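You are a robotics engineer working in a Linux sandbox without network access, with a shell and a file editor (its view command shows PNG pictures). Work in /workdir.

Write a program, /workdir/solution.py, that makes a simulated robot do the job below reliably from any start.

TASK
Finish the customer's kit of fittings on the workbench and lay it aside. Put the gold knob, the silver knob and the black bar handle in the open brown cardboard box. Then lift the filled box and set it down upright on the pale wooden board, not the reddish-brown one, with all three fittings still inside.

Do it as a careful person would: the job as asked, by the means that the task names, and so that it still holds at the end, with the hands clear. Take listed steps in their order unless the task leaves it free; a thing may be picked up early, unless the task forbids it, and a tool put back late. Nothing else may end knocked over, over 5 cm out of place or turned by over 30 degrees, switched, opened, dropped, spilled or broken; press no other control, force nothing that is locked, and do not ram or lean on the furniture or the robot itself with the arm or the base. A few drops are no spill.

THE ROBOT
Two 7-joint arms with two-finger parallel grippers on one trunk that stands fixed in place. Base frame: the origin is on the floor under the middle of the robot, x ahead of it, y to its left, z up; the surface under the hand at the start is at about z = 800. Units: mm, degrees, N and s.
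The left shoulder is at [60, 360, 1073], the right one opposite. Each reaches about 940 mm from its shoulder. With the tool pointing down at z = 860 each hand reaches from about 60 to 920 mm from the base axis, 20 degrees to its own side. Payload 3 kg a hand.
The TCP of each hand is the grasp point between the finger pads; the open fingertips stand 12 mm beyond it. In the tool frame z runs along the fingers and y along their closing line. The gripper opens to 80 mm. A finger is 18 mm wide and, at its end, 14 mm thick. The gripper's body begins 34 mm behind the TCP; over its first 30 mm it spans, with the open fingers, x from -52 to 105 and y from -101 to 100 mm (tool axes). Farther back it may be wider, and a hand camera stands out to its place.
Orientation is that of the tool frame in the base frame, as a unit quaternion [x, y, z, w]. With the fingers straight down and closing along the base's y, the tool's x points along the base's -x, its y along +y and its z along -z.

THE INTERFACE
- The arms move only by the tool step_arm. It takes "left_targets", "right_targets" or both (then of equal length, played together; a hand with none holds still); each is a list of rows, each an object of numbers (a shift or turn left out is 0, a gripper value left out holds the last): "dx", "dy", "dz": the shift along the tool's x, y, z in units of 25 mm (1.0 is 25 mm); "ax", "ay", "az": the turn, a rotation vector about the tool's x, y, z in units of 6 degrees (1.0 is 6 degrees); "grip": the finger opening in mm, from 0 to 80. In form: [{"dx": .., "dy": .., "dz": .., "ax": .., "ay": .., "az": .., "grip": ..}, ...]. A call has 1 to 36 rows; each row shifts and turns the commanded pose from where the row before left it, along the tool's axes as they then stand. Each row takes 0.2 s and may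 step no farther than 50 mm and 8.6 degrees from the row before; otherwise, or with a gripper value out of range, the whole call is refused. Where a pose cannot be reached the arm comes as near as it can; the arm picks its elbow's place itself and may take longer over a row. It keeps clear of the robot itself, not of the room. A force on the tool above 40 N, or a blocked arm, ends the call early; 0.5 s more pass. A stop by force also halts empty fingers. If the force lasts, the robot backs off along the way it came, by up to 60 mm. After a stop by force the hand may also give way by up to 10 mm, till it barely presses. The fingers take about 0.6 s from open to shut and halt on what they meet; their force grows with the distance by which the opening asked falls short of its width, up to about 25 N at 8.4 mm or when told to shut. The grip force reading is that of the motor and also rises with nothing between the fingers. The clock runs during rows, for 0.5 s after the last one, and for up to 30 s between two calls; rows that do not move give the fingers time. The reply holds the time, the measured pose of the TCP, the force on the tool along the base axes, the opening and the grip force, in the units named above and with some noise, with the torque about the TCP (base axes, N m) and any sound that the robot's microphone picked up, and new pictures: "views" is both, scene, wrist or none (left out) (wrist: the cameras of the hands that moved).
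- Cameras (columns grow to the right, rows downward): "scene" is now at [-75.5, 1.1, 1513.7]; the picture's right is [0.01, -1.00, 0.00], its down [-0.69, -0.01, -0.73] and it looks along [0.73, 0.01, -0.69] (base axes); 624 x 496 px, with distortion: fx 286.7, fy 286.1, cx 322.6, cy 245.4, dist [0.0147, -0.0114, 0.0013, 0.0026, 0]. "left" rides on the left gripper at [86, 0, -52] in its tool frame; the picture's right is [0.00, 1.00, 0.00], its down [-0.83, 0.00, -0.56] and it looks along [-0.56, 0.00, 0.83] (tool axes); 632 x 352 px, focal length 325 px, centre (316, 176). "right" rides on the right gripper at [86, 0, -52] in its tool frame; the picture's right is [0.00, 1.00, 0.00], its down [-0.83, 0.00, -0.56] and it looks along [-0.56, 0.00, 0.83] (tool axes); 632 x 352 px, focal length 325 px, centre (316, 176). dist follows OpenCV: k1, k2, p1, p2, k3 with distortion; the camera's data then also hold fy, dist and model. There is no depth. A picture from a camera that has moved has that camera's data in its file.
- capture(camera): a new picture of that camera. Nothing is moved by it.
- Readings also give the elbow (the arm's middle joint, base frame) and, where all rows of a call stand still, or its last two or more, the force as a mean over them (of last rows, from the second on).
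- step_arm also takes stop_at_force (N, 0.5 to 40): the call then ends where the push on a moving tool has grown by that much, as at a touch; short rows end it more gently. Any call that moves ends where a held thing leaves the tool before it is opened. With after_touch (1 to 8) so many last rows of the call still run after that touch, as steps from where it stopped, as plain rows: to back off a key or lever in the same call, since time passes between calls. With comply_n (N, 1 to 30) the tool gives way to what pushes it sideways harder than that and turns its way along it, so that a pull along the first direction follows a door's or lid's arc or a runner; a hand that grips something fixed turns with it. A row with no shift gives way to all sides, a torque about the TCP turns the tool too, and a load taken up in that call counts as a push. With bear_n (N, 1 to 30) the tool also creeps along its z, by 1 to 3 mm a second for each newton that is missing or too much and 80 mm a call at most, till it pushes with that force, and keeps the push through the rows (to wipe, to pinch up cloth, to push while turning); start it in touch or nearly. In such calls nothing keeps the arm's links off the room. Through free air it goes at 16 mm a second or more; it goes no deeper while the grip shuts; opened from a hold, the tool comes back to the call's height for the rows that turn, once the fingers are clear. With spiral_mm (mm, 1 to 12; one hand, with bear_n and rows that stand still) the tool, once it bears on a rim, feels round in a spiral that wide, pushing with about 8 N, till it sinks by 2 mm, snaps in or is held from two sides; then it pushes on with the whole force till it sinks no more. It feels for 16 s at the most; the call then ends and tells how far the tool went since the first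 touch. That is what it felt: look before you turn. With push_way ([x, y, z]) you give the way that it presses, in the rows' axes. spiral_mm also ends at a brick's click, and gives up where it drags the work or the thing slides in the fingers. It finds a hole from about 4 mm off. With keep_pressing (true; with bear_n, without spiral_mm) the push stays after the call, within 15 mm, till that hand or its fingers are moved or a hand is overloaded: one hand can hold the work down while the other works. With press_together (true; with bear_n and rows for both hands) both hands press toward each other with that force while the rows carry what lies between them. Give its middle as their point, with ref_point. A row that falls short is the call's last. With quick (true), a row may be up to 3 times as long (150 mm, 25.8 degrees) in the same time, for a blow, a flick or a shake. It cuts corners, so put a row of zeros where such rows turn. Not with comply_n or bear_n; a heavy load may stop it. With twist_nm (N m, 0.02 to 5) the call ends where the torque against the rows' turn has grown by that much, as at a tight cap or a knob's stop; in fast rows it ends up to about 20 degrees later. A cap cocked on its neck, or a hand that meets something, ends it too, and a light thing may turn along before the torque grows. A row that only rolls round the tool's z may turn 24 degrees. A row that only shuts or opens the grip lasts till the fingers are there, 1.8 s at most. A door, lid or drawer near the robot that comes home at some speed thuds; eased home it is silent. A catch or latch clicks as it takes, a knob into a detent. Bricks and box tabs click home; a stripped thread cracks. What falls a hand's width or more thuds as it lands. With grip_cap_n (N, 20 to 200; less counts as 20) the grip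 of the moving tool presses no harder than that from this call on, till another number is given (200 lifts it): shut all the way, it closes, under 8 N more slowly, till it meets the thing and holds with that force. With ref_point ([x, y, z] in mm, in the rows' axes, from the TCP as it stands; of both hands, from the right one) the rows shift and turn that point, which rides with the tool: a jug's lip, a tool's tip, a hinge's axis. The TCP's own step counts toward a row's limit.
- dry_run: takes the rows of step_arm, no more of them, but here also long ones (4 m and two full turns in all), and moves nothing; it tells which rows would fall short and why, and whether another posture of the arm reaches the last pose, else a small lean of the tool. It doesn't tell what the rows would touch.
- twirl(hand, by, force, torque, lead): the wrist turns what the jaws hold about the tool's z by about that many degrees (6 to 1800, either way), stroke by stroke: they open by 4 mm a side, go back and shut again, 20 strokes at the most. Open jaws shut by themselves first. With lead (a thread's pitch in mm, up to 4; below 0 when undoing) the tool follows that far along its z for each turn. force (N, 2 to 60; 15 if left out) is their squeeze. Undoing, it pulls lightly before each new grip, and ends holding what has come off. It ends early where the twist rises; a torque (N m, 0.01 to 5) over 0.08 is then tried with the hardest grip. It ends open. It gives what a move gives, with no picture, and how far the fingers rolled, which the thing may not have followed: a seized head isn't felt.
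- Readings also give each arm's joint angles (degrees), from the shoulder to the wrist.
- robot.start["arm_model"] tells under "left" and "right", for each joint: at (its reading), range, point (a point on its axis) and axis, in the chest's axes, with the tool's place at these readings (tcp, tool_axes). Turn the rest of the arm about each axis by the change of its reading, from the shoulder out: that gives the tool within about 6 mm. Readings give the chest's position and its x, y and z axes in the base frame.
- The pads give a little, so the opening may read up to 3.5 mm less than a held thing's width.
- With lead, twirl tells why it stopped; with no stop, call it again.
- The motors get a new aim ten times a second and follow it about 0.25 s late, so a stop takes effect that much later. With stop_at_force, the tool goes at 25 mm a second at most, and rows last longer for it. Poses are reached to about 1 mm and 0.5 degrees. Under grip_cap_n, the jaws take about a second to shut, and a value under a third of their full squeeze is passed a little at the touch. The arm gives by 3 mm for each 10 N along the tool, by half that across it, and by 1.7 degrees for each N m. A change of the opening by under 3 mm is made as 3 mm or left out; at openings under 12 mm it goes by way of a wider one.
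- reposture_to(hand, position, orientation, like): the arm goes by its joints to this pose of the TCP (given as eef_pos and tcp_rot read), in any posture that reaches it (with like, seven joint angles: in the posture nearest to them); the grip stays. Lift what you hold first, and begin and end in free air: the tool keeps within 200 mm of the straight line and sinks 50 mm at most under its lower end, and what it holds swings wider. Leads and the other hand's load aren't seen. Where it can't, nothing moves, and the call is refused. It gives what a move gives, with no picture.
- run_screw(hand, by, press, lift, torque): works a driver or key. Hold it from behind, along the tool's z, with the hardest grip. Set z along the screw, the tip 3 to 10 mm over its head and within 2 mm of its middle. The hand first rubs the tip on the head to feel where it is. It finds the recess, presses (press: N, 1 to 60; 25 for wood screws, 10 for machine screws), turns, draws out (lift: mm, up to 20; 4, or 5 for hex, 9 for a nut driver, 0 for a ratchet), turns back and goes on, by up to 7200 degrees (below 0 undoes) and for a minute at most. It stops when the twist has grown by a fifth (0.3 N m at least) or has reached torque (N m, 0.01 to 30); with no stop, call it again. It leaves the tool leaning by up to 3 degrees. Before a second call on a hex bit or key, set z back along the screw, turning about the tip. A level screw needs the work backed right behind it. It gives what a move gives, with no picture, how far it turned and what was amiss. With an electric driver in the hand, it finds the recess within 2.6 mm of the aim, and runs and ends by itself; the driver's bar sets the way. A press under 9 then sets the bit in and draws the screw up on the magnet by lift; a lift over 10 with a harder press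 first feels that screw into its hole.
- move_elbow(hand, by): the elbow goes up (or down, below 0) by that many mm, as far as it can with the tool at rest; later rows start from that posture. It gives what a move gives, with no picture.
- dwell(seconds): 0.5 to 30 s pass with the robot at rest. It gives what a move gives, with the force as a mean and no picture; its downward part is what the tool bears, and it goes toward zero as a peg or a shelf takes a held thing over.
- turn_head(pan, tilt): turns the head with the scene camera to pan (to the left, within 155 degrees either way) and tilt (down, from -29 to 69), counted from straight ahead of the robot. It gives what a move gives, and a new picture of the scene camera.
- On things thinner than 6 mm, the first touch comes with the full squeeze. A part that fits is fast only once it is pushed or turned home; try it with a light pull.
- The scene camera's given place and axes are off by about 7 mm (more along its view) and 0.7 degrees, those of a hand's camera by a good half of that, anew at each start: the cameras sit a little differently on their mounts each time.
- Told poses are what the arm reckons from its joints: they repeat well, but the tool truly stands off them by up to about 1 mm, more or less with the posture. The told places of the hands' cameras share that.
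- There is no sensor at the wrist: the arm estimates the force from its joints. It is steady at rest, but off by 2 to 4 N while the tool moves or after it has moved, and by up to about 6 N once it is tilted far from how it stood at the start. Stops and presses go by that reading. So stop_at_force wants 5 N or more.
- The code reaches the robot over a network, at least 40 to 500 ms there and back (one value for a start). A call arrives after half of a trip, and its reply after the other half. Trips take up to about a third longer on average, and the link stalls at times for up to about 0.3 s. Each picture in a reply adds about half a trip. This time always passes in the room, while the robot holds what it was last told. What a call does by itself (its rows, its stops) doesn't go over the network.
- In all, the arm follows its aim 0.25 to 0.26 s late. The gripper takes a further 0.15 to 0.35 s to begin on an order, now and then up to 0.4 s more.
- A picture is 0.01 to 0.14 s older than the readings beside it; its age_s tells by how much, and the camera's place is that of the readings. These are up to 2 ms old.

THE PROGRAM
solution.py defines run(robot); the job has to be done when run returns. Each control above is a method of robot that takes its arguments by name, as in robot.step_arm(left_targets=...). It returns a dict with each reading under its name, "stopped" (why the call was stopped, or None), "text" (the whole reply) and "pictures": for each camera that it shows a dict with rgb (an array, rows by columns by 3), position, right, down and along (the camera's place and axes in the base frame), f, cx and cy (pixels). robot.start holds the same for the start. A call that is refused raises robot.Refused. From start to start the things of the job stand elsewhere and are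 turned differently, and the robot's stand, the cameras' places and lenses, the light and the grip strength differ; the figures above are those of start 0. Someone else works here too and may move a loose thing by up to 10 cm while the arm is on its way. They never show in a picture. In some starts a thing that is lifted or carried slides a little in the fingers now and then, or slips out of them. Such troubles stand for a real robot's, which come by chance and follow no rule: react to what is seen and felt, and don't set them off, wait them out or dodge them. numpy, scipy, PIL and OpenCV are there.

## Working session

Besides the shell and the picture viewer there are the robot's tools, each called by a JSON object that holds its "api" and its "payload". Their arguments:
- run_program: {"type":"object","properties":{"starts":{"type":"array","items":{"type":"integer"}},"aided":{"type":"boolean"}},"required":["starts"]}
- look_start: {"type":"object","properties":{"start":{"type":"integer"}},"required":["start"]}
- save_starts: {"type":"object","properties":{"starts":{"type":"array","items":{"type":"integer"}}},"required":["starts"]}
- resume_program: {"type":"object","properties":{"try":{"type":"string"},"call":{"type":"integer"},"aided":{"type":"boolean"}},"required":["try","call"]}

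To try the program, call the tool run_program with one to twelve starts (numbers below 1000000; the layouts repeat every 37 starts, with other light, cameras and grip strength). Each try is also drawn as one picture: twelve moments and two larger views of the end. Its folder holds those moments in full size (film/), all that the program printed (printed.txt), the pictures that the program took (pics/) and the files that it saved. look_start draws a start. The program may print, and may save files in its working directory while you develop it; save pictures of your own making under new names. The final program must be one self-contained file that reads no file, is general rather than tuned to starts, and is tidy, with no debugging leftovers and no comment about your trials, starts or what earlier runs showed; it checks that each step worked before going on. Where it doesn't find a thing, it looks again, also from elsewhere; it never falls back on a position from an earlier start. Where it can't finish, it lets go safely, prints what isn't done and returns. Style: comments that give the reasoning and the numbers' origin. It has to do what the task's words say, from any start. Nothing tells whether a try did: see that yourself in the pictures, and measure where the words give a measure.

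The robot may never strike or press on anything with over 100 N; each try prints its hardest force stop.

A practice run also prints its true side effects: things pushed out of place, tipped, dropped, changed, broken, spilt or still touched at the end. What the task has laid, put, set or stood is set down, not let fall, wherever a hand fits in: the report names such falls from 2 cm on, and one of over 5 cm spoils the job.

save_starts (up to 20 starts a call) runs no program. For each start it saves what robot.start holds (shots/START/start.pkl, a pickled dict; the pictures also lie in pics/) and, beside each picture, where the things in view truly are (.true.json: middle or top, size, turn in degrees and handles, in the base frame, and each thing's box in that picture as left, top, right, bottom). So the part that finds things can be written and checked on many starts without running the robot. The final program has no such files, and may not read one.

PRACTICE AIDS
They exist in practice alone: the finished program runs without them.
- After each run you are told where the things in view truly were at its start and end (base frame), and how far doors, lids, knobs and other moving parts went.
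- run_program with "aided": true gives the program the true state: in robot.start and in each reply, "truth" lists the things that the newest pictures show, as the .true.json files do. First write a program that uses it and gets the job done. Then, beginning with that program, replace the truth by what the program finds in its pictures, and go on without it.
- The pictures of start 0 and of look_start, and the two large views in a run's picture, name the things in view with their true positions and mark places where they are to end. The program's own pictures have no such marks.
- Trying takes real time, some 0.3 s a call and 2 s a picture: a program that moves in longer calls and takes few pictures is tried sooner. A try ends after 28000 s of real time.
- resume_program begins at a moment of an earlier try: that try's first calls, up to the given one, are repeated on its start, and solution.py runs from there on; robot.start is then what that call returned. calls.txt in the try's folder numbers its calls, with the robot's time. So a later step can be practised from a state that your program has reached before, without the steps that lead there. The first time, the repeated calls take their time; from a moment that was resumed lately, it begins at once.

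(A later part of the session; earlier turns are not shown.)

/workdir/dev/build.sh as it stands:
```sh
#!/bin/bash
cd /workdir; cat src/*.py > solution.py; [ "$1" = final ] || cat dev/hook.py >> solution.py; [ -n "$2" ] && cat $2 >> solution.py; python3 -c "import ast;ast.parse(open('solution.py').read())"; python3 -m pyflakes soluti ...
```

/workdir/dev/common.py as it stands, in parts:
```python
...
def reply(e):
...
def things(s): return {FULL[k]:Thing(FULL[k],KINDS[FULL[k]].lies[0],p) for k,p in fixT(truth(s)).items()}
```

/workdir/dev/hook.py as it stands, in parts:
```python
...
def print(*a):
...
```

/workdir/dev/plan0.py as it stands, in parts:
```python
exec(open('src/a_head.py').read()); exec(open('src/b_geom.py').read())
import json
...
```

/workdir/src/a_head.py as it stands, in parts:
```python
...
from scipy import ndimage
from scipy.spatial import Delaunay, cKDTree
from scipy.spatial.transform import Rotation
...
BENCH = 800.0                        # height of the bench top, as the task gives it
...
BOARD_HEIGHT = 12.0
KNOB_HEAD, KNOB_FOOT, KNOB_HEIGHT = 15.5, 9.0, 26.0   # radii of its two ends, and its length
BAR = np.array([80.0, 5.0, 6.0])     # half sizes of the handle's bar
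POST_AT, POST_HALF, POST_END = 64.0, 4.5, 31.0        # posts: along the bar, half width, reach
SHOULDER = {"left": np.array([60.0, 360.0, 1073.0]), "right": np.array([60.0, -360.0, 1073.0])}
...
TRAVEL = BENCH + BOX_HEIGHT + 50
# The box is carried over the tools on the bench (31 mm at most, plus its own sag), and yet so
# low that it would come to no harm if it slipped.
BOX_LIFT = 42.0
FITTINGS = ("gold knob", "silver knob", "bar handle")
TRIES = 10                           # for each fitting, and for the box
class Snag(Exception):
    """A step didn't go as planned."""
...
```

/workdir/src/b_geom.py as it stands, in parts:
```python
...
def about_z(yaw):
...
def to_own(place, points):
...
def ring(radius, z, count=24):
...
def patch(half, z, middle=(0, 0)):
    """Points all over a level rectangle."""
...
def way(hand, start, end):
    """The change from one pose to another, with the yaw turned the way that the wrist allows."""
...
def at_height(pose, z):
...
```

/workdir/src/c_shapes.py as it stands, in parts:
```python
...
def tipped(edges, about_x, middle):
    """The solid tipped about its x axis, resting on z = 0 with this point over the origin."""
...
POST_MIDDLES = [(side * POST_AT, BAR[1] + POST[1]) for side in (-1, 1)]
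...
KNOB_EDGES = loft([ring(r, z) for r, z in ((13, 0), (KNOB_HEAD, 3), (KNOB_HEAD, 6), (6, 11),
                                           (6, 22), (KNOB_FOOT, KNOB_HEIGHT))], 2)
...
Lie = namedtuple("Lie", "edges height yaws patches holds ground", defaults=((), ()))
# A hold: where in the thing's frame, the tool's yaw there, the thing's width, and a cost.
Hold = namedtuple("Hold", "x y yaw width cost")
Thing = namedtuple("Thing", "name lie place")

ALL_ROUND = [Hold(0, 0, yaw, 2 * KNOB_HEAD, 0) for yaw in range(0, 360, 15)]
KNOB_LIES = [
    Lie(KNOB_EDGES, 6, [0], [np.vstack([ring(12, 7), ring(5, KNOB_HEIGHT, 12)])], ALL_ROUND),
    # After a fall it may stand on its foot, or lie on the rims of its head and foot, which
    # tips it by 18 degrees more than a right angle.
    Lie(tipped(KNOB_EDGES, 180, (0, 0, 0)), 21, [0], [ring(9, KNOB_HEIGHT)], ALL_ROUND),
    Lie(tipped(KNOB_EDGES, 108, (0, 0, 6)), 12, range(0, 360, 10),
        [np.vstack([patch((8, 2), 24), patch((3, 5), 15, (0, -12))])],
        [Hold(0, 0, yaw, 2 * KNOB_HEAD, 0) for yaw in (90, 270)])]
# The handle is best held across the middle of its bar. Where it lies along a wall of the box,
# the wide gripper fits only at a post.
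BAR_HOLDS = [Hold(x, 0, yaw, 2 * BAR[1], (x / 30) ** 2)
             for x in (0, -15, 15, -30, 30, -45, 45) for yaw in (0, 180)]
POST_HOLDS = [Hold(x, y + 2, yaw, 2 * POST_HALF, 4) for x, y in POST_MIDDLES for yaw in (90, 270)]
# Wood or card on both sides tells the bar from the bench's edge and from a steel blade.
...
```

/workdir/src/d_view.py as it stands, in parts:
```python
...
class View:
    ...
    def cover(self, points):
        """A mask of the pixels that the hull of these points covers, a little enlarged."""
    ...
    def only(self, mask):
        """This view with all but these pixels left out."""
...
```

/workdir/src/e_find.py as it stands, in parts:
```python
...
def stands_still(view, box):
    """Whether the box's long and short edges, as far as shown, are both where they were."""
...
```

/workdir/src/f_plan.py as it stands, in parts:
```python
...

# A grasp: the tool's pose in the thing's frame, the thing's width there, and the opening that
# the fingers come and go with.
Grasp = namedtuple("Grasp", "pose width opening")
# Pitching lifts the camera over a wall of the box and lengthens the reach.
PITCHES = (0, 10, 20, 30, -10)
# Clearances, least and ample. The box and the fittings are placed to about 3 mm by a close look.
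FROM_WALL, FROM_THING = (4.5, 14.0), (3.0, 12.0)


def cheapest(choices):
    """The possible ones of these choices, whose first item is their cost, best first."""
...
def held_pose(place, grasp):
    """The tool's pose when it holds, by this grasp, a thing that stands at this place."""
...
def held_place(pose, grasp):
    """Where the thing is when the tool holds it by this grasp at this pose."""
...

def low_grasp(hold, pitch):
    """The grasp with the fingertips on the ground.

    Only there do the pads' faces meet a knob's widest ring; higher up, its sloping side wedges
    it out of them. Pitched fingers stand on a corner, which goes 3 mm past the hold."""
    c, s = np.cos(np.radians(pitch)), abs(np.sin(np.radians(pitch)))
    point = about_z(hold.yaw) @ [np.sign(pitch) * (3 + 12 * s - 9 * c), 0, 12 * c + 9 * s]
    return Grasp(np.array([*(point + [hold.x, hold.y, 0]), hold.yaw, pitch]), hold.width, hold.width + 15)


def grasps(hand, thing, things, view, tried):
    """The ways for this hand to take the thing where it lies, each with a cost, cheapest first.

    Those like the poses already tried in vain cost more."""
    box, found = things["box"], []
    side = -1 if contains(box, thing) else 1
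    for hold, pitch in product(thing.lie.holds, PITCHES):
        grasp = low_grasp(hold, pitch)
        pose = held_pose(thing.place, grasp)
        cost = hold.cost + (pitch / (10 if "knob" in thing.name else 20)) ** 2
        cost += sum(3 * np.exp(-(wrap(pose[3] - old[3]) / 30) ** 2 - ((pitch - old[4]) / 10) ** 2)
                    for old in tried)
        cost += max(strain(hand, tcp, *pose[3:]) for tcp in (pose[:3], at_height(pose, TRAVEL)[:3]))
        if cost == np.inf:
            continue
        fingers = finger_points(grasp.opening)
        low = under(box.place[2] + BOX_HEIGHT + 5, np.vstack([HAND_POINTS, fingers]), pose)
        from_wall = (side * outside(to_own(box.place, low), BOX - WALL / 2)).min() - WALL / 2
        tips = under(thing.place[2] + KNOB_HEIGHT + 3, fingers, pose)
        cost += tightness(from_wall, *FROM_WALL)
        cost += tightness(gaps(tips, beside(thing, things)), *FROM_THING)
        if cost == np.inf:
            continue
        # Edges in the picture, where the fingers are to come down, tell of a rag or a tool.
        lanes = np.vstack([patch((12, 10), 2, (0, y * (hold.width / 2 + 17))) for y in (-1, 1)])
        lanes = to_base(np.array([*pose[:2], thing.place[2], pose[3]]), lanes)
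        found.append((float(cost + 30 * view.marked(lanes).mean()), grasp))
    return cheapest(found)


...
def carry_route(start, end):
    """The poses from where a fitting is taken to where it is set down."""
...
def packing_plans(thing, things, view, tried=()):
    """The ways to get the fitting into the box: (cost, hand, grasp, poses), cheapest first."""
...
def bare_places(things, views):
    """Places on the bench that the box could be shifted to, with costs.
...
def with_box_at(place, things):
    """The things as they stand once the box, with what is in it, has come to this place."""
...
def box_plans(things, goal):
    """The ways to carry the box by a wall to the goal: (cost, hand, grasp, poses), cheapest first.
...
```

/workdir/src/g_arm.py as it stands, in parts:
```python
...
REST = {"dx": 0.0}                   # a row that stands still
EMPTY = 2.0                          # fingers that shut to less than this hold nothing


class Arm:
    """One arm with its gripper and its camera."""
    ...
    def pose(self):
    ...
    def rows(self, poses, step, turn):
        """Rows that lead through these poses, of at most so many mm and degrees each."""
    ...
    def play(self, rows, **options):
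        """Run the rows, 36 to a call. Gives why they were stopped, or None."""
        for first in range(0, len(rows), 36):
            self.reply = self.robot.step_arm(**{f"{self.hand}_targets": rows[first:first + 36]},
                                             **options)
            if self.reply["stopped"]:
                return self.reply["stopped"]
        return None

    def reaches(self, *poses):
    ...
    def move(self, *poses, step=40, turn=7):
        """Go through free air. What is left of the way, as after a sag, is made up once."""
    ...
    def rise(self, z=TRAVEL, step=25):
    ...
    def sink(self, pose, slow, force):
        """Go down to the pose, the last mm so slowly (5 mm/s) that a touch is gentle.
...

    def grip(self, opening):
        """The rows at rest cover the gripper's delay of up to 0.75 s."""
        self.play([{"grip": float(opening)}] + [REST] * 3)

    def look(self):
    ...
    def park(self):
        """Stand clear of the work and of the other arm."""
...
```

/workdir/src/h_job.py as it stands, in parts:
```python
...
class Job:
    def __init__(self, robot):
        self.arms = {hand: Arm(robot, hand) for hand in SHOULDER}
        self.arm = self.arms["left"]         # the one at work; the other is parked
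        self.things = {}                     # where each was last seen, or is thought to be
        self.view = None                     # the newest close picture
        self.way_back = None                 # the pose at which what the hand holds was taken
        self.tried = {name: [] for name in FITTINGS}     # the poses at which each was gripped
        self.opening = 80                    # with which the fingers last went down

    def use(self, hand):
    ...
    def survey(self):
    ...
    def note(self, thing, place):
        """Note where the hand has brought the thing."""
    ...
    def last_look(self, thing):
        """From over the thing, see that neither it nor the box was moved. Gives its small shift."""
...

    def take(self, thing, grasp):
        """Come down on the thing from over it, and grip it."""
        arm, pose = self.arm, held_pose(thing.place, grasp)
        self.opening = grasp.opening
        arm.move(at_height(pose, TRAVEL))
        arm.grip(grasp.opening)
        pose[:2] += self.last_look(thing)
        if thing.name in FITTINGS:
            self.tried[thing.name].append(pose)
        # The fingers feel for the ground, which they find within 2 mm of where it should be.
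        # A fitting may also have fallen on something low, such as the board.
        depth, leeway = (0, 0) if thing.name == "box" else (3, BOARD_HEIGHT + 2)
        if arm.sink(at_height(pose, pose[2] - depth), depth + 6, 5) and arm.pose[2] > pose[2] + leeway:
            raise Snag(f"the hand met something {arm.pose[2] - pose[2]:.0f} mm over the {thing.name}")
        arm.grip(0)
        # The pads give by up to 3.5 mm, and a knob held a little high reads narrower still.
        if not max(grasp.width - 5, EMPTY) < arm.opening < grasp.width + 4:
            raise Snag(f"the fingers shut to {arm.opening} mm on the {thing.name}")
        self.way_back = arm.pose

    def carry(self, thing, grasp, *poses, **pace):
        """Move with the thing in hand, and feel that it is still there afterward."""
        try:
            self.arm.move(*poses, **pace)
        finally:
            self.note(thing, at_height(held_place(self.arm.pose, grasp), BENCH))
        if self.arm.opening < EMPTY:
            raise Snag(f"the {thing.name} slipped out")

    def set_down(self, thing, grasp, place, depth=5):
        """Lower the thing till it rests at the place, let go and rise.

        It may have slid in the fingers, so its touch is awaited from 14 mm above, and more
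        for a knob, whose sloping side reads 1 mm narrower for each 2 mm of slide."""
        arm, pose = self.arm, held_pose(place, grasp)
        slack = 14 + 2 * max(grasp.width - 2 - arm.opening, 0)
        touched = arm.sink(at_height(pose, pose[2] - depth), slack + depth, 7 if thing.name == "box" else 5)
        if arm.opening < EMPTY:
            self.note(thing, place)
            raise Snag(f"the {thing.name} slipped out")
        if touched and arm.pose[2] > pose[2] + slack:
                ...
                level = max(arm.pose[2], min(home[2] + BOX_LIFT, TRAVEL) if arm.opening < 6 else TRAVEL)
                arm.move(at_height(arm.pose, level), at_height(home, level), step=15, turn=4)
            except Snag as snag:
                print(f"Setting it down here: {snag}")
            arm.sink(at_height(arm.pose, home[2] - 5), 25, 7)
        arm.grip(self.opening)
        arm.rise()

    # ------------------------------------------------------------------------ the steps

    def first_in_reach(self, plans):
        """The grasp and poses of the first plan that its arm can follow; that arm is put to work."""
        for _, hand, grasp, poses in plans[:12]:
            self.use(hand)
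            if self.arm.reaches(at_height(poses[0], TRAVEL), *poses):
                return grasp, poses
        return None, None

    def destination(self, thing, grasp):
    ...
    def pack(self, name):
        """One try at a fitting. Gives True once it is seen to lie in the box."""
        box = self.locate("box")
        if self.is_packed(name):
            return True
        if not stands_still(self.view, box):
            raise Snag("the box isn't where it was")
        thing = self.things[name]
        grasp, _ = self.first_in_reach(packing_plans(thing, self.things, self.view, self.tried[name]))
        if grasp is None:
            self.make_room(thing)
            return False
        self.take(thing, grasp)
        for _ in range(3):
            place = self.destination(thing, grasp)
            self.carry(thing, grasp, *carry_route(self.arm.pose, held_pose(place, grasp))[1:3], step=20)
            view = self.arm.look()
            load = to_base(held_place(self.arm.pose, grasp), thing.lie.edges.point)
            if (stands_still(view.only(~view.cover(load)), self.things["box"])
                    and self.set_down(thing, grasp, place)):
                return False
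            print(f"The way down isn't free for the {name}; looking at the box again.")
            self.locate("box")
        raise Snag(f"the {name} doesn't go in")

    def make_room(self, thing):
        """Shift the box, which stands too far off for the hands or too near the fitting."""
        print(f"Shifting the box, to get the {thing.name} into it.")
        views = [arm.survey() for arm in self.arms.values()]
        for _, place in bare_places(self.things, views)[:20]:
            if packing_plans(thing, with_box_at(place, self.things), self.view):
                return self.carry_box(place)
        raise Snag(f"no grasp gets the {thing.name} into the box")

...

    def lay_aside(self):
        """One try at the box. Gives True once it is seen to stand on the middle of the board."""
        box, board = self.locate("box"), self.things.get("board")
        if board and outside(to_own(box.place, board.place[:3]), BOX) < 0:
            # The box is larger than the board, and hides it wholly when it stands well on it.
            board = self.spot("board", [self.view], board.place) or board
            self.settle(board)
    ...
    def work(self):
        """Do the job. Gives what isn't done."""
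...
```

```bash
cd /workdir && cat > dev/plan2.py <<'E'
from common import *
import time
class FV:
    def marked(s,p): return np.zeros(p.shape[:-1],bool)
def sim(T,s):
    out=[]; t=time.time()
    for n in FITTINGS:
        th=T[n]; P=packing_plans(th,T,FV())
        if not P: out.append(n[0]+' NONE'); continue
        c,h,g,poses=P[0]; p=held_place(poses[-1],g); T[n]=th._replace(place=p); o=to_own(T['box'].place,p[:3])
        G=[(c_,h_) for h_ in SHOULDER for c_,g_ in grasps(h_,th,T|{n:th},FV(),()) if g_.pose[4]==0]
        P0=[x for x in P if x[2].pose[4]==0]
        out.append(f"{n[0]}{h[0].upper()} p{g.pose[4]:.0f} c{c:.1f}"+(f" x{g.pose[0]:.0f}" if n[0]=='b' else '')+f" ({o[0]:.0f},{o[1]:.0f})"+('' if g.pose[4]==0 or n[0]=='b' else f" [take0 {min(G)[0] if G else -1:.1f} plan0 {P0[0][0] if P0 else -1:.1f}]"))
    R=box_plans(T,at_height(T['board'].place,812))
    c,h,g,p=R[0]; out.append(f"box{h[0]} c{c:.1f} p{g.pose[4]:.0f} turn{way(h,p[1],p[-1])[3]:.0f}")
    print(s,T['box'].place[[0,1,3]].round(),' | '.join(out))
if __name__=='__main__':
    for s in range(37): sim(things(s),s)
E
time python3 dev/plan2.py
```

```text
0 [ 660.  -10. -180.] gL p0 c1.9 (-20,30) | sR p0 c1.9 (-20,-30) | bL p20 c1.4 x1 (24,1) | boxr c1.2 p10 turn7
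1 [611.  41. 178.] gL p0 c1.9 (-20,30) | sR p0 c1.9 (-20,-30) | bL p10 c2.1 x-4 (23,10) | boxr c1.6 p0 turn-91
2 [ 660.   40. -180.] gL p0 c1.9 (-20,30) | sR p0 c1.9 (-20,-30) | bL p10 c2.1 x-4 (23,10) | boxr c0.6 p0 turn-69
3 [ 660.   40. -180.] gL p20 c6.8 (31,-23) [take0 -1.0 plan0 -1.0] | sL p0 c2.1 (20,30) | bL p20 c1.3 x-1 (-24,1) | boxr c0.8 p0 turn78
4 [551.  24.   6.] gL p0 c1.9 (-20,-30) | sR p0 c1.9 (-20,30) | bL p20 c1.4 x-1 (24,-1) | boxr c0.0 p0 turn-6
5 [685.  48. -16.] gL p0 c1.9 (-20,-30) | sR p0 c1.9 (-20,30) | bL p10 c9.1 x64 (-39,11) | boxr c0.0 p0 turn-4
6 [ 610.   90. -180.] gL p0 c1.8 (-20,30) | sR p0 c1.8 (-20,-30) | bL p10 c2.1 x-4 (23,10) | boxr c1.6 p0 turn58
7 [ 710.   40. -180.] gL p0 c1.9 (20,30) | sR p0 c2.1 (20,-30) | bL p10 c2.1 x4 (-23,10) | boxr c0.4 p0 turn-55
8 [637.  70.   8.] gL p0 c1.9 (-20,-30) | sR p-10 c3.6 (-20,38) [take0 3.4 plan0 5.3] | bL p20 c1.5 x-1 (24,-1) | boxr c0.6 p10 turn-22
9 [622. -82. 103.] gL p30 c12.1 (28,49) [take0 -1.0 plan0 -1.0] | sR p0 c1.9 (20,-30) | bL p10 c1.0 x11 (-16,1) | boxr c0.0 p0 turn-18
10 [ 783. -108.   89.] gL p20 c10.8 (20,7) [take0 0.0 plan0 -1.0] | sR p-10 c4.4 (19,-32) [take0 0.0 plan0 7.4] | b NONE | boxr c1.3 p0 turn-104
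11 [ 849.  -82. -179.] g NONE | s NONE | b NONE | boxr c5.2 p10 turn-162
12 [ 610.   40. -180.] gL p0 c1.9 (-20,30) | sR p0 c1.9 (-20,-30) | bR p20 c6.4 x64 (-43,8) | boxr c0.1 p0 turn-32
13 [ 660.  -10. -180.] gR p20 c5.1 (-20,47) [take0 -1.0 plan0 -1.0] | sR p20 c9.2 (-20,5) [take0 -1.0 plan0 -1.0] | bL p20 c3.8 x31 (19,1) | boxr c3.8 p10 turn5
14 [ 660.   40. -180.] gR p20 c8.4 (-20,47) [take0 -1.0 plan0 -1.0] | sR p0 c1.9 (-20,-30) | bL p10 c2.1 x11 (14,1) | boxr c1.9 p0 turn37
15 [ 660.   90. -180.] gL p0 c1.9 (-20,30) | sR p-10 c3.5 (-19,-32) [take0 0.3 plan0 4.2] | bL p10 c2.1 x-4 (23,10) | boxr c0.0 p0 turn-18
16 [591. -48. -90.] gL p0 c1.9 (-20,30) | sR p0 c2.0 (-20,-30) | bR p20 c9.0 x-64 (48,-85) | boxr c0.9 p0 turn78
17 [ 710.   90. -180.] gL p0 c1.9 (-20,30) | sL p0 c5.0 (-20,-24) | bL p10 c2.3 x-4 (23,10) | boxr c0.9 p0 turn-83
18 [ 710.   90. -180.] gL p0 c2.0 (-20,30) | sL p-10 c5.1 (-23,-32) [take0 0.0 plan0 5.2] | bL p20 c1.6 x1 (24,1) | boxl c0.6 p0 turn56
19 [ 610.  -10. -180.] gL p0 c1.9 (-20,30) | sR p-10 c4.8 (-20,-38) [take0 -1.0 plan0 -1.0] | bL p20 c2.0 x1 (24,1) | boxr c0.0 p0 turn-16
20 [ 660.   90. -180.] gL p0 c2.1 (-20,30) | sR p-10 c4.2 (-19,-32) [take0 3.2 plan0 7.3] | bL p10 c2.1 x-4 (23,10) | boxr c0.1 p0 turn-32
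21 [ 660.   40. -180.] gL p0 c1.9 (-20,30) | sL p20 c7.2 (-20,-53) [take0 -1.0 plan0 -1.0] | bL p20 c1.3 x1 (24,1) | boxr c0.0 p0 turn14
22 [ 710.   40. -180.] gL p30 c13.0 (28,-49) [take0 -1.0 plan0 -1.0] | sL p0 c2.0 (20,30) | bL p20 c1.9 x-1 (-24,1) | boxr c0.4 p0 turn-57
23 [ 626.    7. -172.] gL p0 c1.9 (-20,30) | sR p0 c1.9 (-20,-30) | bL p20 c1.4 x1 (24,1) | boxr c0.8 p0 turn78
24 [ 629.   52. -157.] gL p0 c1.8 (-20,30) | sR p0 c1.9 (-20,-30) | bL p20 c1.7 x1 (24,1) | boxr c0.0 p0 turn-14
25 [ 710.   90. -180.] gL p0 c1.9 (-20,30) | sL p-10 c5.3 (-23,-32) [take0 0.0 plan0 7.7] | bL p20 c6.3 x-64 (-43,-8) | boxr c1.7 p0 turn-117
26 [645.  32.  -3.] gL p20 c8.2 (-31,23) [take0 -1.0 plan0 -1.0] | sR p20 c5.2 (-20,-53) [take0 0.0 plan0 10.5] | bL p10 c0.6 x11 (16,-1) | boxr c0.0 p0 turn1
27 [ 612.   54. -172.] gL p0 c1.9 (-20,30) | sR p0 c1.9 (-20,-30) | bL p10 c2.3 x-4 (23,10) | boxr c0.4 p0 turn-54
28 [702. -27. 109.] gL p0 c2.0 (-20,30) | sR p0 c1.9 (-20,-30) | bL p10 c2.3 x-4 (23,10) | boxr c0.1 p0 turn32
29 [ 660.   40. -180.] gL p0 c1.9 (-20,30) | sR p0 c1.9 (-20,-30) | bL p20 c2.0 x1 (24,1) | boxr c0.0 p0 turn13
30 [ 610.  -10. -180.] gL p0 c1.9 (-20,30) | sR p0 c1.9 (-20,-30) | bL p20 c1.4 x1 (24,1) | boxr c0.2 p0 turn-42
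31 [635.   8. 171.] gL p0 c1.9 (-20,30) | sR p0 c1.9 (-20,-30) | bL p20 c1.8 x1 (24,1) | boxr c0.1 p0 turn-22
32 [ 710.   40. -180.] gL p0 c1.9 (20,30) | sR p0 c2.0 (20,-30) | bL p10 c4.8 x-19 (-23,16) | boxr c1.8 p0 turn-120
33 [ 710.   40. -180.] gL p0 c1.9 (20,30) | sR p0 c2.0 (20,-30) | bL p20 c2.6 x-1 (-24,1) | boxr c0.0 p0 turn-1
34 [657. -45. 180.] gL p0 c1.9 (20,30) | sR p0 c1.9 (20,-30) | bR p20 c8.7 x-64 (-44,85) | boxr c0.4 p0 turn-54
35 [674. 114. 180.] gL p0 c1.9 (-20,30) | sL p-10 c5.0 (-23,-32) [take0 0.0 plan0 5.6] | bL p10 c2.1 x-4 (23,10) | boxr c0.3 p0 turn47
36 [ 610.   90. -180.] gL p0 c1.9 (-20,30) | sR p0 c1.9 (-20,-30) | bL p20 c1.5 x1 (24,1) | boxr c0.1 p0 turn30
real	1m5.627s
user	1m5.496s
sys	0m0.116s
```

```bash
cd /workdir && cat > dev/e7.py <<'E'

def run(robot):
    arm = Arm(robot, 'left'); Arm(robot, 'right').park(); rng = np.random.default_rng(2)
    def knob():
        T = [t for t in arm.reply['truth'] if 'knob' in t['name'] and t['centre'][1] > 0]
        return T[0] if T else None
    k = knob(); res = {}; home = np.array(k['centre'][:2])
    arm.move(np.array([*k['centre'][:2], 930, -90, 0])); arm.look()
    combos = [(0,9,0),(0,9,1)] + [(p,c,1) for p in (20,) for c in (-3,-1,1,3)] + [(20,0,0),(30,-1,1),(30,1,1),(10,0,1),(-10,0,1)]
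    for rep in range(8):
      for pitch, corner, two in combos:
        k = knob() or k
        if k['tilt'] > 5: break
        yaw = rng.uniform(-130, -50)
        c, s = np.cos(np.radians(pitch)), abs(np.sin(np.radians(pitch)))
        z = 800 + 12*c + 9*s
        pose = np.array([*k['centre'][:2], z, yaw, pitch]); pose[:3] += about_z(yaw) @ [np.sign(pitch)*(corner + 12*s - 9*c), 0, 0]
        arm.play([{'grip': 46.}] + arm.rows([at_height(pose, 850), at_height(pose, z+4)], 15, 7) + [REST]*2, grip_cap_n=200)
        arm.sink(at_height(pose, z - 3), 20, 5); z0 = arm.pose[2]
        arm.play([{'grip': 27.}] + [REST]*3)
        if two: arm.play([{'grip': 0.}] + [REST]*3, grip_cap_n=20)
        o = arm.opening; ff = arm.reply['left_finger_force']; z1 = arm.pose[2]
        up_ = at_height(pose, z+12)
        lost = arm.play(arm.rows([up_], 4, 7) + [REST]*3) or arm.opening < 27.5
        o2 = arm.opening
        back = np.r_[np.clip(home - pose[:2], -5, 5), 0, 0, 0]
        lost2 = lost or arm.play(arm.rows([up_ + [0,0,20,0,0], up_ + [0,40,0,20,0], up_ + back], 22, 7) + [REST]*3) or arm.opening < 27.5
        up = knob()['centre'][2] - 813
        slid = o - arm.opening
        if arm.opening > 20: arm.play(arm.rows([at_height(arm.pose, z1 + 2*max(slid,0))], 4, 7) + [REST])
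        arm.play([{'grip': 46.}] + [REST]*3 + arm.rows([at_height(arm.pose, 850)], 20, 7) + [REST], grip_cap_n=200)
        res.setdefault((pitch, corner, two), []).append(f"{z1-z0:.1f}/{o:.1f}" + ('X' if lost else f'Y{o2:.1f}' if lost2 else f's{slid:.1f}' if slid > .5 else ''))
    for c, r in res.items(): builtins.print(c, ' '.join(r))
E
dev/build.sh dev dev/e7.py
```

```text
1283 solution.py
```

{"api": "run_program", "payload": {"starts": [10], "aided": true}}

```text
start 10: the program ran to its end; ended at 1333 s after 664 calls; force stops 0; side effects: none; picture: runs/016_start10/film.png
truly, at the start (base frame, mm): cabinet knob middle [602.0, 410.0, 813.0], turned -29.0 degrees; open order box middle [783.0, -108.0, 840.0], turned 89.0 degrees; bar handle middle [731.0, 303.0, 806.0], turned 94.0 degrees; cabinet knob middle [614.0, -146.0, 813.0], turned 165.0 degrees; pale shelf blank middle [663.0, -369.0, 806.0], turned 165.0 degrees; small wax tin middle [840.0, 310.0, 812.0], turned 0.0 degrees
truly, at the end (base frame, mm): cabinet knob middle [599.0, 410.0, 813.0], turned -135.0 degrees; open order box middle [783.0, -108.0, 840.0], turned 89.0 degrees; bar handle middle [731.0, 303.0, 806.0], turned 94.0 degrees; cabinet knob middle [614.0, -146.0, 813.0], turned 165.0 degrees; pale shelf blank middle [663.0, -369.0, 806.0], turned 165.0 degrees; cotton rag middle [736.0, 465.0, 815.0], its own corners [[670.0, 389.0, 804.0], [645.0, 449.0, 801.0], [818.0, 488.0, 802.0], [822.0, 404.0, 801.0]], 30% lying open; small wax tin middle [840.0, 310.0, 812.0], turned 0.0 degrees; cross screwdriver middle [980.0, 540.0, 815.0], turned 178.0 degrees; try square middle [990.0, 347.0, 808.0], turned 100.0 degrees
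(0, 9, 0) 1.2/28.4 0.5/28.8 1.0/28.8 0.4/30.2 1.4/28.8 0.2/29.2 -0.1/29.2 0.0/29.2
(0, 9, 1) 0.1/29.2 0.0/30.2 0.4/29.5 0.1/29.2 0.6/28.8 0.8/29.2 0.7/29.2 0.0/29.2
(20, -3, 1) 0.2/29.2 0.2/29.2 0.6/0.7X 2.3/24.5X 2.5/24.8X 2.4/24.5X 0.0/29.2 1.1/24.8X
(20, -1, 1) 3.0/23.8X 0.3/29.9 0.4/29.2 0.0/29.5 0.0/29.2 0.3/29.2 0.9/29.2 0.3/29.2
(20, 1, 1) -0.1/28.8 0.0/29.2 0.3/28.8 0.2/29.2s0.8 0.2/29.2 0.6/29.2s0.8 -0.1/29.2 1.0/28.8
(20, 3, 1) 1.0/28.4X 0.9/28.4X 0.3/29.5X 1.3/28.8X 1.3/28.1X 0.5/28.8 0.4/28.8 0.7/28.8s0.7
(20, 0, 0) 0.0/29.2 0.2/29.5s0.7 0.1/29.5 0.2/29.2 0.6/29.2 0.0/29.2 0.8/29.2s0.8 0.4/29.2
(30, -1, 1) 1.5/27.7X 0.9/28.1X 0.2/29.5 0.0/29.2 0.2/29.2 0.0/28.8 3.9/20.5X -0.1/29.2
(30, 1, 1) -0.1/28.8 4.1/21.6X 0.0/28.8 1.0/29.2X 0.0/29.5 0.0/29.2 0.8/28.8 1.1/28.4
(10, 0, 1) 0.1/29.2 0.0/29.2 0.1/30.2s1.0 0.4/29.2 0.3/29.2 0.4/29.2 0.4/29.5 0.4/29.2
(-10, 0, 1) 0.0/29.5 0.0/29.5 0.0/29.2 0.4/29.5 0.4/29.2 1.0/29.2 0.2/29.5 -0.1/29.2
```

```bash
cd /workdir && python3 - <<'E'
import re
def sub(f, a, b):
    s=open(f).read(); assert s.count(a)==1,(f,a,s.count(a)); open(f,'w').write(s.replace(a,b))
A,C,F,G,H=('src/'+n for n in ('a_head.py','c_shapes.py','f_plan.py','g_arm.py','h_job.py'))
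sub(A,"from scipy.spatial import Delaunay, cKDTree","from scipy.spatial import cKDTree")
sub(A,'''# The box is carried over the tools on the bench (31 mm at most, plus its own sag), and yet so
# low that it would come to no harm if it slipped.
BOX_LIFT = 42.0
''','''# The box clears the tools on the bench (31 mm at most) even if it slides in the fingers, and yet
# is carried so low that it would fall less than 5 cm onto the board.
BOX_LIFT = 58.0
''')
sub(C,'''# A hold: where in the thing's frame, the tool's yaw there, the thing's width, and a cost.
Hold = namedtuple("Hold", "x y yaw width cost")
''','''# A hold: where in the thing's frame, the tool's yaw there, the thing's width, and a cost.
Hold = namedtuple("Hold", "x y z yaw width cost")
''')
sub(C,'''ALL_ROUND = [Hold(0, 0, yaw, 2 * KNOB_HEAD, 0) for yaw in range(0, 360, 15)]
KNOB_LIES = [
    Lie(KNOB_EDGES, 6, [0], [np.vstack([ring(12, 7), ring(5, KNOB_HEIGHT, 12)])], ALL_ROUND),
    # After a fall it may stand on its foot, or lie on the rims of its head and foot, which
    # tips it by 18 degrees more than a right angle.
    Lie(tipped(KNOB_EDGES, 180, (0, 0, 0)), 21, [0], [ring(9, KNOB_HEIGHT)], ALL_ROUND),
    Lie(tipped(KNOB_EDGES, 108, (0, 0, 6)), 12, range(0, 360, 10),
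        [np.vstack([patch((8, 2), 24), patch((3, 5), 15, (0, -12))])],
        [Hold(0, 0, yaw, 2 * KNOB_HEAD, 0) for yaw in (90, 270)])]
''','''# A knob is held across its head, wherever that is.
KNOB_LIES = [
    Lie(KNOB_EDGES, 6, [0], [np.vstack([ring(12, 7), ring(5, KNOB_HEIGHT, 12)])],
        [Hold(0, 0, 0, yaw, 2 * KNOB_HEAD, 0) for yaw in range(0, 360, 15)]),
    # After a fall it may stand on its foot, or lie on the rims of its head and foot, which
    # tips it by 14 degrees more than a right angle.
    Lie(tipped(KNOB_EDGES, 180, (0, 0, 0)), 21, [0], [ring(9, KNOB_HEIGHT)],
        [Hold(0, 0, KNOB_HEIGHT - 3, yaw, 2 * KNOB_HEAD, 0) for yaw in range(0, 360, 15)]),
    Lie(tipped(KNOB_EDGES, 104, (0, 0, 4)), 12, range(0, 360, 10),
        [np.vstack([patch((8, 2), 24), patch((3, 5), 15, (0, -14))])],
        [Hold(0, 0, KNOB_HEAD, yaw, 2 * KNOB_HEAD, 0) for yaw in (90, 270)])]
''')
sub(C,"BAR_HOLDS = [Hold(x, 0, yaw,","BAR_HOLDS = [Hold(x, 0, BAR[2], yaw,")
sub(C,"POST_HOLDS = [Hold(x, y + 2, yaw, 2 * POST_HALF, 4) for x, y in POST_MIDDLES for yaw in (90, 270)]",
"POST_HOLDS = [Hold(x, y + 2, BAR[2], yaw, 2 * POST_HALF, 4)\n              for x, y in POST_MIDDLES for yaw in (90, 270)]")
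sub(F,'''# A grasp: the tool's pose in the thing's frame, the thing's width there, and the opening that
# the fingers come and go with.
Grasp = namedtuple("Grasp", "pose width opening")
''','''# A grasp: the tool's pose in the thing's frame, the thing's width there, the opening that the
# fingers come and go with, and whether the thing narrows upward and so can wedge out of them.
Grasp = namedtuple("Grasp", "pose width opening wedges", defaults=(False,))
''')
s=open(F).read(); i=s.index("def low_grasp"); j=s.index("def grasps(")
s=s[:i]+'''def low_grasp(hold, pitch):
    """The grasp with the fingertips on the ground and the fingers' middle line through the hold.

    A standing knob is widest at the ground, where pitched fingers have only a corner."""
    c, s = np.cos(np.radians(pitch)), abs(np.sin(np.radians(pitch)))
    height, wedges = 12 * c + 9 * s, hold.z == 0
    back = np.sign(pitch) * (12 * s - 9 * c if wedges else (height - hold.z) * s / c)
    point = about_z(hold.yaw) @ [back, 0, height] + [hold.x, hold.y, 0]
    return Grasp(np.array([*point, hold.yaw, pitch]), hold.width, hold.width + 15, wedges)


'''+s[j:]
open(F,'w').write(s)
sub(F,'''        cost = hold.cost + (pitch / (10 if "knob" in thing.name else 20)) ** 2
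''','''        cost = hold.cost + (pitch / 20) ** 2
        if grasp.wedges and pitch:
            # A corner holds only within 2 mm of the knob's middle; each failure speaks against it.
            cost += (2 + (pitch / 12) ** 2) * (1 + len(tried) / 2)
''')
sub(G,'''EMPTY = 2.0                          # fingers that shut to less than this hold nothing
''','''LIGHT, FULL = 20, 200                # the least and the greatest cap on the grip's force
''')
sub(G,'''            if self.reply["stopped"]:
                return self.reply["stopped"]
''','''            if "left the tool" in (self.reply["stopped"] or ""):
                raise Snag(f"the {self.hand} hand lost what it held")
            if self.reply["stopped"]:
                return self.reply["stopped"]
''')
sub(G,'''    def grip(self, opening):
        """The rows at rest cover the gripper's delay of up to 0.75 s."""
        self.play([{"grip": float(opening)}] + [REST] * 3)
''','''    def grip(self, opening, cap=FULL):
        """The rows at rest cover the gripper's delay of up to 0.75 s."""
        self.play([{"grip": float(opening)}] + [REST] * 3, grip_cap_n=cap)
''')
s=open(H).read(); i=s.index("    def take(self"); j=s.index("    # ------------------------------------------------------------------------ the steps")
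s=s[:i]+'''    def take(self, thing, grasp):
        """Come down on the thing from over it, grip it and try the grip."""
        arm, pose = self.arm, held_pose(thing.place, grasp)
        self.thing, self.grasp = thing, grasp
        arm.move(at_height(pose, TRAVEL))
        arm.grip(grasp.opening)
        pose[:2] += self.last_look(thing)
        if thing.name in FITTINGS:
            self.tried[thing.name].append(pose)
        # The fingers feel for the ground, which they find within 2 mm of where it should be.
        # A fitting may also have fallen on something low, such as the board.
        depth, leeway = (0, 0) if thing.name == "box" else (3, BOARD_HEIGHT + 2)
        touched = arm.sink(at_height(pose, pose[2] - depth), depth + 6, 5)
        if touched and arm.pose[2] > pose[2] + leeway:
            raise Snag(f"the hand met something over the {thing.name}")
        # Fingers that were told to shut would shoot a knob away if it wedged out of them.
        arm.grip(grasp.width - 4 if grasp.wedges else 0)
        width = arm.opening
        # The pads give by up to 3.5 mm, and far less on a thin thing.
        if not max(grasp.width - 3.3, grasp.width / 2) < width < grasp.width + 4:
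            raise Snag(f"the fingers shut to {width} mm on the {thing.name}")
        # A bad grip shows on a lift that is too low for a fall to matter.
        self.way_back = arm.pose
        arm.rise(arm.pose[2] + 12, step=4)
        if grasp.wedges and arm.opening > width - 1.2:
            arm.grip(0, LIGHT)               # from now on the fingers follow a slide
        if arm.opening < width - 1.2:
            raise Snag(f"the {thing.name} slides in the fingers")

    def holds(self):
        """A knob that has slid right down to its foot still has over half its width."""
        return self.way_back is not None and self.arm.opening > self.grasp.width / 2

    def note_held(self):
        """Note the held thing as under the hand, which is where it would be after a slip."""
        self.note(self.thing, at_height(held_place(self.arm.pose, self.grasp), BENCH))

    def carry(self, *poses, **pace):
        """Move with the thing in hand, and feel that it is still there afterward."""
        self.arm.move(*poses, **pace)
        if not self.holds():
            raise Snag(f"the {self.thing.name} slipped out")

    def set_down(self, place, depth=5):
        """Lower the held thing till it rests at the place, let go and rise.

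        Gives False if it meets something higher up. It may have slid in the fingers: the box by
        the depth of their grip, a knob by 2 mm for each mm that it reads narrower."""
        arm, grasp, pose = self.arm, self.grasp, held_pose(place, self.grasp)
        is_box = self.thing.name == "box"
        slack = 40 if is_box else 14 + 2 * max(grasp.width - 2 - arm.opening, 0)
        # The box's weight comes off the hand first, and counts toward the touch.
        touched = arm.sink(at_height(pose, pose[2] - depth), slack + depth, 7 if is_box else 5)
        if not self.holds():
            raise Snag(f"the {self.thing.name} slipped out")
        if touched and arm.pose[2] > pose[2] + slack:
            return False
        arm.grip(grasp.opening)
        self.way_back = None
        self.note(self.thing, place)
        arm.rise()
        return True

    def let_go(self):
        """After a snag: put back what is still held, open, and rise."""
        arm, home = self.arm, self.way_back
        if home is not None:
            try:
                arm.play([REST] * 5)         # time for emptied fingers to shut
                if self.holds() and np.linalg.norm((arm.pose - home)[:2]) > 10:
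                    level = home[2] + BOX_LIFT if self.thing.name == "box" else TRAVEL
                    arm.rise(level)
                    arm.move(at_height(home, arm.pose[2]), step=15, turn=4)
            except Snag as snag:
                print(f"The {self.thing.name} can't be brought back: {snag}")
            try:
                if self.holds():
                    arm.sink(at_height(arm.pose, home[2] - 5), 25, 7)
            except Snag as snag:
                print(f"The {self.thing.name} can't be set down: {snag}")
            self.note_held()
            self.way_back = None
        arm.grip(self.grasp.opening if self.grasp else 80)
        arm.rise()

'''+s[j:]
open(H,'w').write(s)
sub(H,'''        self.way_back = None                 # the pose at which what the hand holds was taken
        self.tried = {name: [] for name in FITTINGS}     # the poses at which each was gripped
        self.opening = 80                    # with which the fingers last went down
''','''        self.thing = self.grasp = None       # what the hand last went for, and how
        self.way_back = None                 # while the hand holds that: where it was taken
        self.tried = {name: [] for name in FITTINGS}     # the poses at which each was gripped
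''')
sub(H,'''        grasp, _ = self.first_in_reach(packing_plans(thing, self.things, self.view, self.tried[name]))
        if grasp is None:
            self.make_room(thing)
            return False
        self.take(thing, grasp)
''','''        cost, grasp, _ = self.first_in_reach(
            packing_plans(thing, self.things, self.view, self.tried[name]))
        if cost > AWKWARD:
            working = self.arm.hand
            if self.make_room(thing, cost):
                return False
            if grasp is None:
                raise Snag(f"no grasp gets the {name} into the box")
            self.use(working)
        self.take(thing, grasp)
''')
sub(H,'''            self.carry(thing, grasp, *carry_route(self.arm.pose, held_pose(place, grasp))[1:3], step=20)
''','''            self.carry(*carry_route(self.arm.pose, held_pose(place, grasp))[1:3], step=20)
''')
sub(H,'''            if (stands_still(view.only(~view.cover(load)), self.things["box"])
                    and self.set_down(thing, grasp, place)):
''','''            if stands_still(view.only(~view.cover(load)), self.things["box"]) and self.set_down(place):
''')
sub(H,'''        """The grasp and poses of the first plan that its arm can follow; that arm is put to work."""
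        for _, hand, grasp, poses in plans[:12]:
            self.use(hand)
            if self.arm.reaches(at_height(poses[0], TRAVEL), *poses):
                return grasp, poses
        return None, None
''','''        """Cost, grasp and poses of the first plan that its arm can follow; that arm is put to work."""
        for cost, hand, grasp, poses in plans[:12]:
            self.use(hand)
            if self.arm.reaches(at_height(poses[0], TRAVEL), *poses):
                return cost, grasp, poses
        return np.inf, None, None
''')
s=open(H).read(); i=s.index("    def make_room(self"); j=s.index("    def lay_aside(self")
s=s[:i]+'''    def make_room(self, thing, cost):
        """Shift the box, which stands too far off for the hands or too near the fitting.

        Gives False if there is no place for it that makes the packing clearly easier."""
        views = [arm.survey() for arm in self.arms.values()]
        for _, place in bare_places(self.things, views)[:20]:
            plans = packing_plans(thing, with_box_at(place, self.things), self.view,
                                  self.tried[thing.name])
            if plans and plans[0][0] < cost - 4:
                print(f"Shifting the box, to get the {thing.name} into it.")
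                self.carry_box(place)
                return True
        return False

    def carry_box(self, goal):
        _, grasp, poses = self.first_in_reach(box_plans(self.things, goal))
        if grasp is None:
            raise Snag("no hand can carry the box to its place")
        self.take(self.things["box"], grasp)
        self.carry(poses[1], step=8)
        self.carry(*poses[2:-1], step=15, turn=4)
        # Should the board have been moved, the box goes on down to the bench.
        if not self.set_down(held_place(poses[-1], grasp), goal[2] - BENCH + 5):
            raise Snag("something is in the way of the box")

'''+s[j:]
open(H,'w').write(s)
sub(F,'''FROM_WALL, FROM_THING = (4.5, 14.0), (3.0, 12.0)
''','''FROM_WALL, FROM_THING = (4.5, 14.0), (3.0, 12.0)
# A plain way to pack a fitting costs about 2, and one with the least clearance twice about 10.
AWKWARD = 13.0
''')
E
dev/build.sh && grep -n "EMPTY" src/*.py; python3 dev/plan2.py 2>&1 | grep -v "gL p0.*s. p0 " | cut -c1-220
```

```text
1293 solution.py
3 [ 660.   40. -180.] gL p20 c8.6 (30,-20) [take0 -1.0 plan0 -1.0] | sL p0 c2.1 (20,30) | bL p20 c1.4 x3 (-25,-3) | boxr c0.8 p0 turn78
9 [622. -82. 103.] gR p30 c19.6 (-27,-46) [take0 -1.0 plan0 -1.0] | sR p0 c2.8 (-20,30) | bL p10 c1.2 x16 (20,-2) | boxr c0.0 p0 turn-18
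10 [ 783. -108.   89.] gL p20 c12.6 (20,10) [take0 0.0 plan0 -1.0] | sR p-10 c6.1 (18,-30) [take0 0.0 plan0 7.3] | b NONE | boxr c1.3 p0 turn-104
11 [ 849.  -82. -179.] g NONE | s NONE | b NONE | boxr c5.2 p10 turn-162
13 [ 660.  -10. -180.] gR p20 c6.8 (-19,44) [take0 -1.0 plan0 -1.0] | sR p20 c11.0 (-19,2) [take0 -1.0 plan0 -1.0] | bL p20 c4.2 x42 (16,-0) | boxr c3.9 p10 turn5
14 [ 660.   40. -180.] gR p20 c10.9 (-19,44) [take0 -1.0 plan0 -1.0] | sR p0 c1.9 (-20,-30) | bL p10 c2.6 x1 (24,5) | boxr c1.8 p0 turn37
19 [ 610.  -10. -180.] gL p0 c1.9 (-20,30) | sR p-10 c7.5 (-20,-35) [take0 -1.0 plan0 -1.0] | bL p20 c2.0 x-3 (25,-3) | boxr c0.0 p0 turn-16
20 [ 660.   90. -180.] gL p0 c2.1 (-20,30) | sL p20 c6.8 (-19,-50) [take0 3.2 plan0 7.3] | bL p20 c2.4 x-12 (18,-0) | boxr c0.1 p0 turn-32
21 [ 660.   40. -180.] gL p0 c1.9 (-20,30) | sL p20 c9.2 (-19,-50) [take0 -1.0 plan0 -1.0] | bL p20 c1.3 x-3 (25,-3) | boxr c0.0 p0 turn14
22 [ 710.   40. -180.] gL p30 c17.0 (27,-46) [take0 -1.0 plan0 -1.0] | sL p0 c2.0 (20,30) | bL p20 c1.9 x-12 (-18,-0) | boxr c0.4 p0 turn-57
25 [ 710.   90. -180.] gL p0 c1.9 (-20,30) | sL p20 c7.2 (-30,-20) [take0 0.0 plan0 7.7] | bL p20 c5.8 x-64 (-44,-49) | boxr c1.7 p0 turn-117
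26 [645.  32.  -3.] gL p20 c12.6 (-30,20) [take0 -1.0 plan0 -1.0] | sR p20 c7.1 (-19,-50) [take0 0.0 plan0 10.9] | bL p10 c0.9 x16 (16,4) | boxr c0.0 p0 turn1
```

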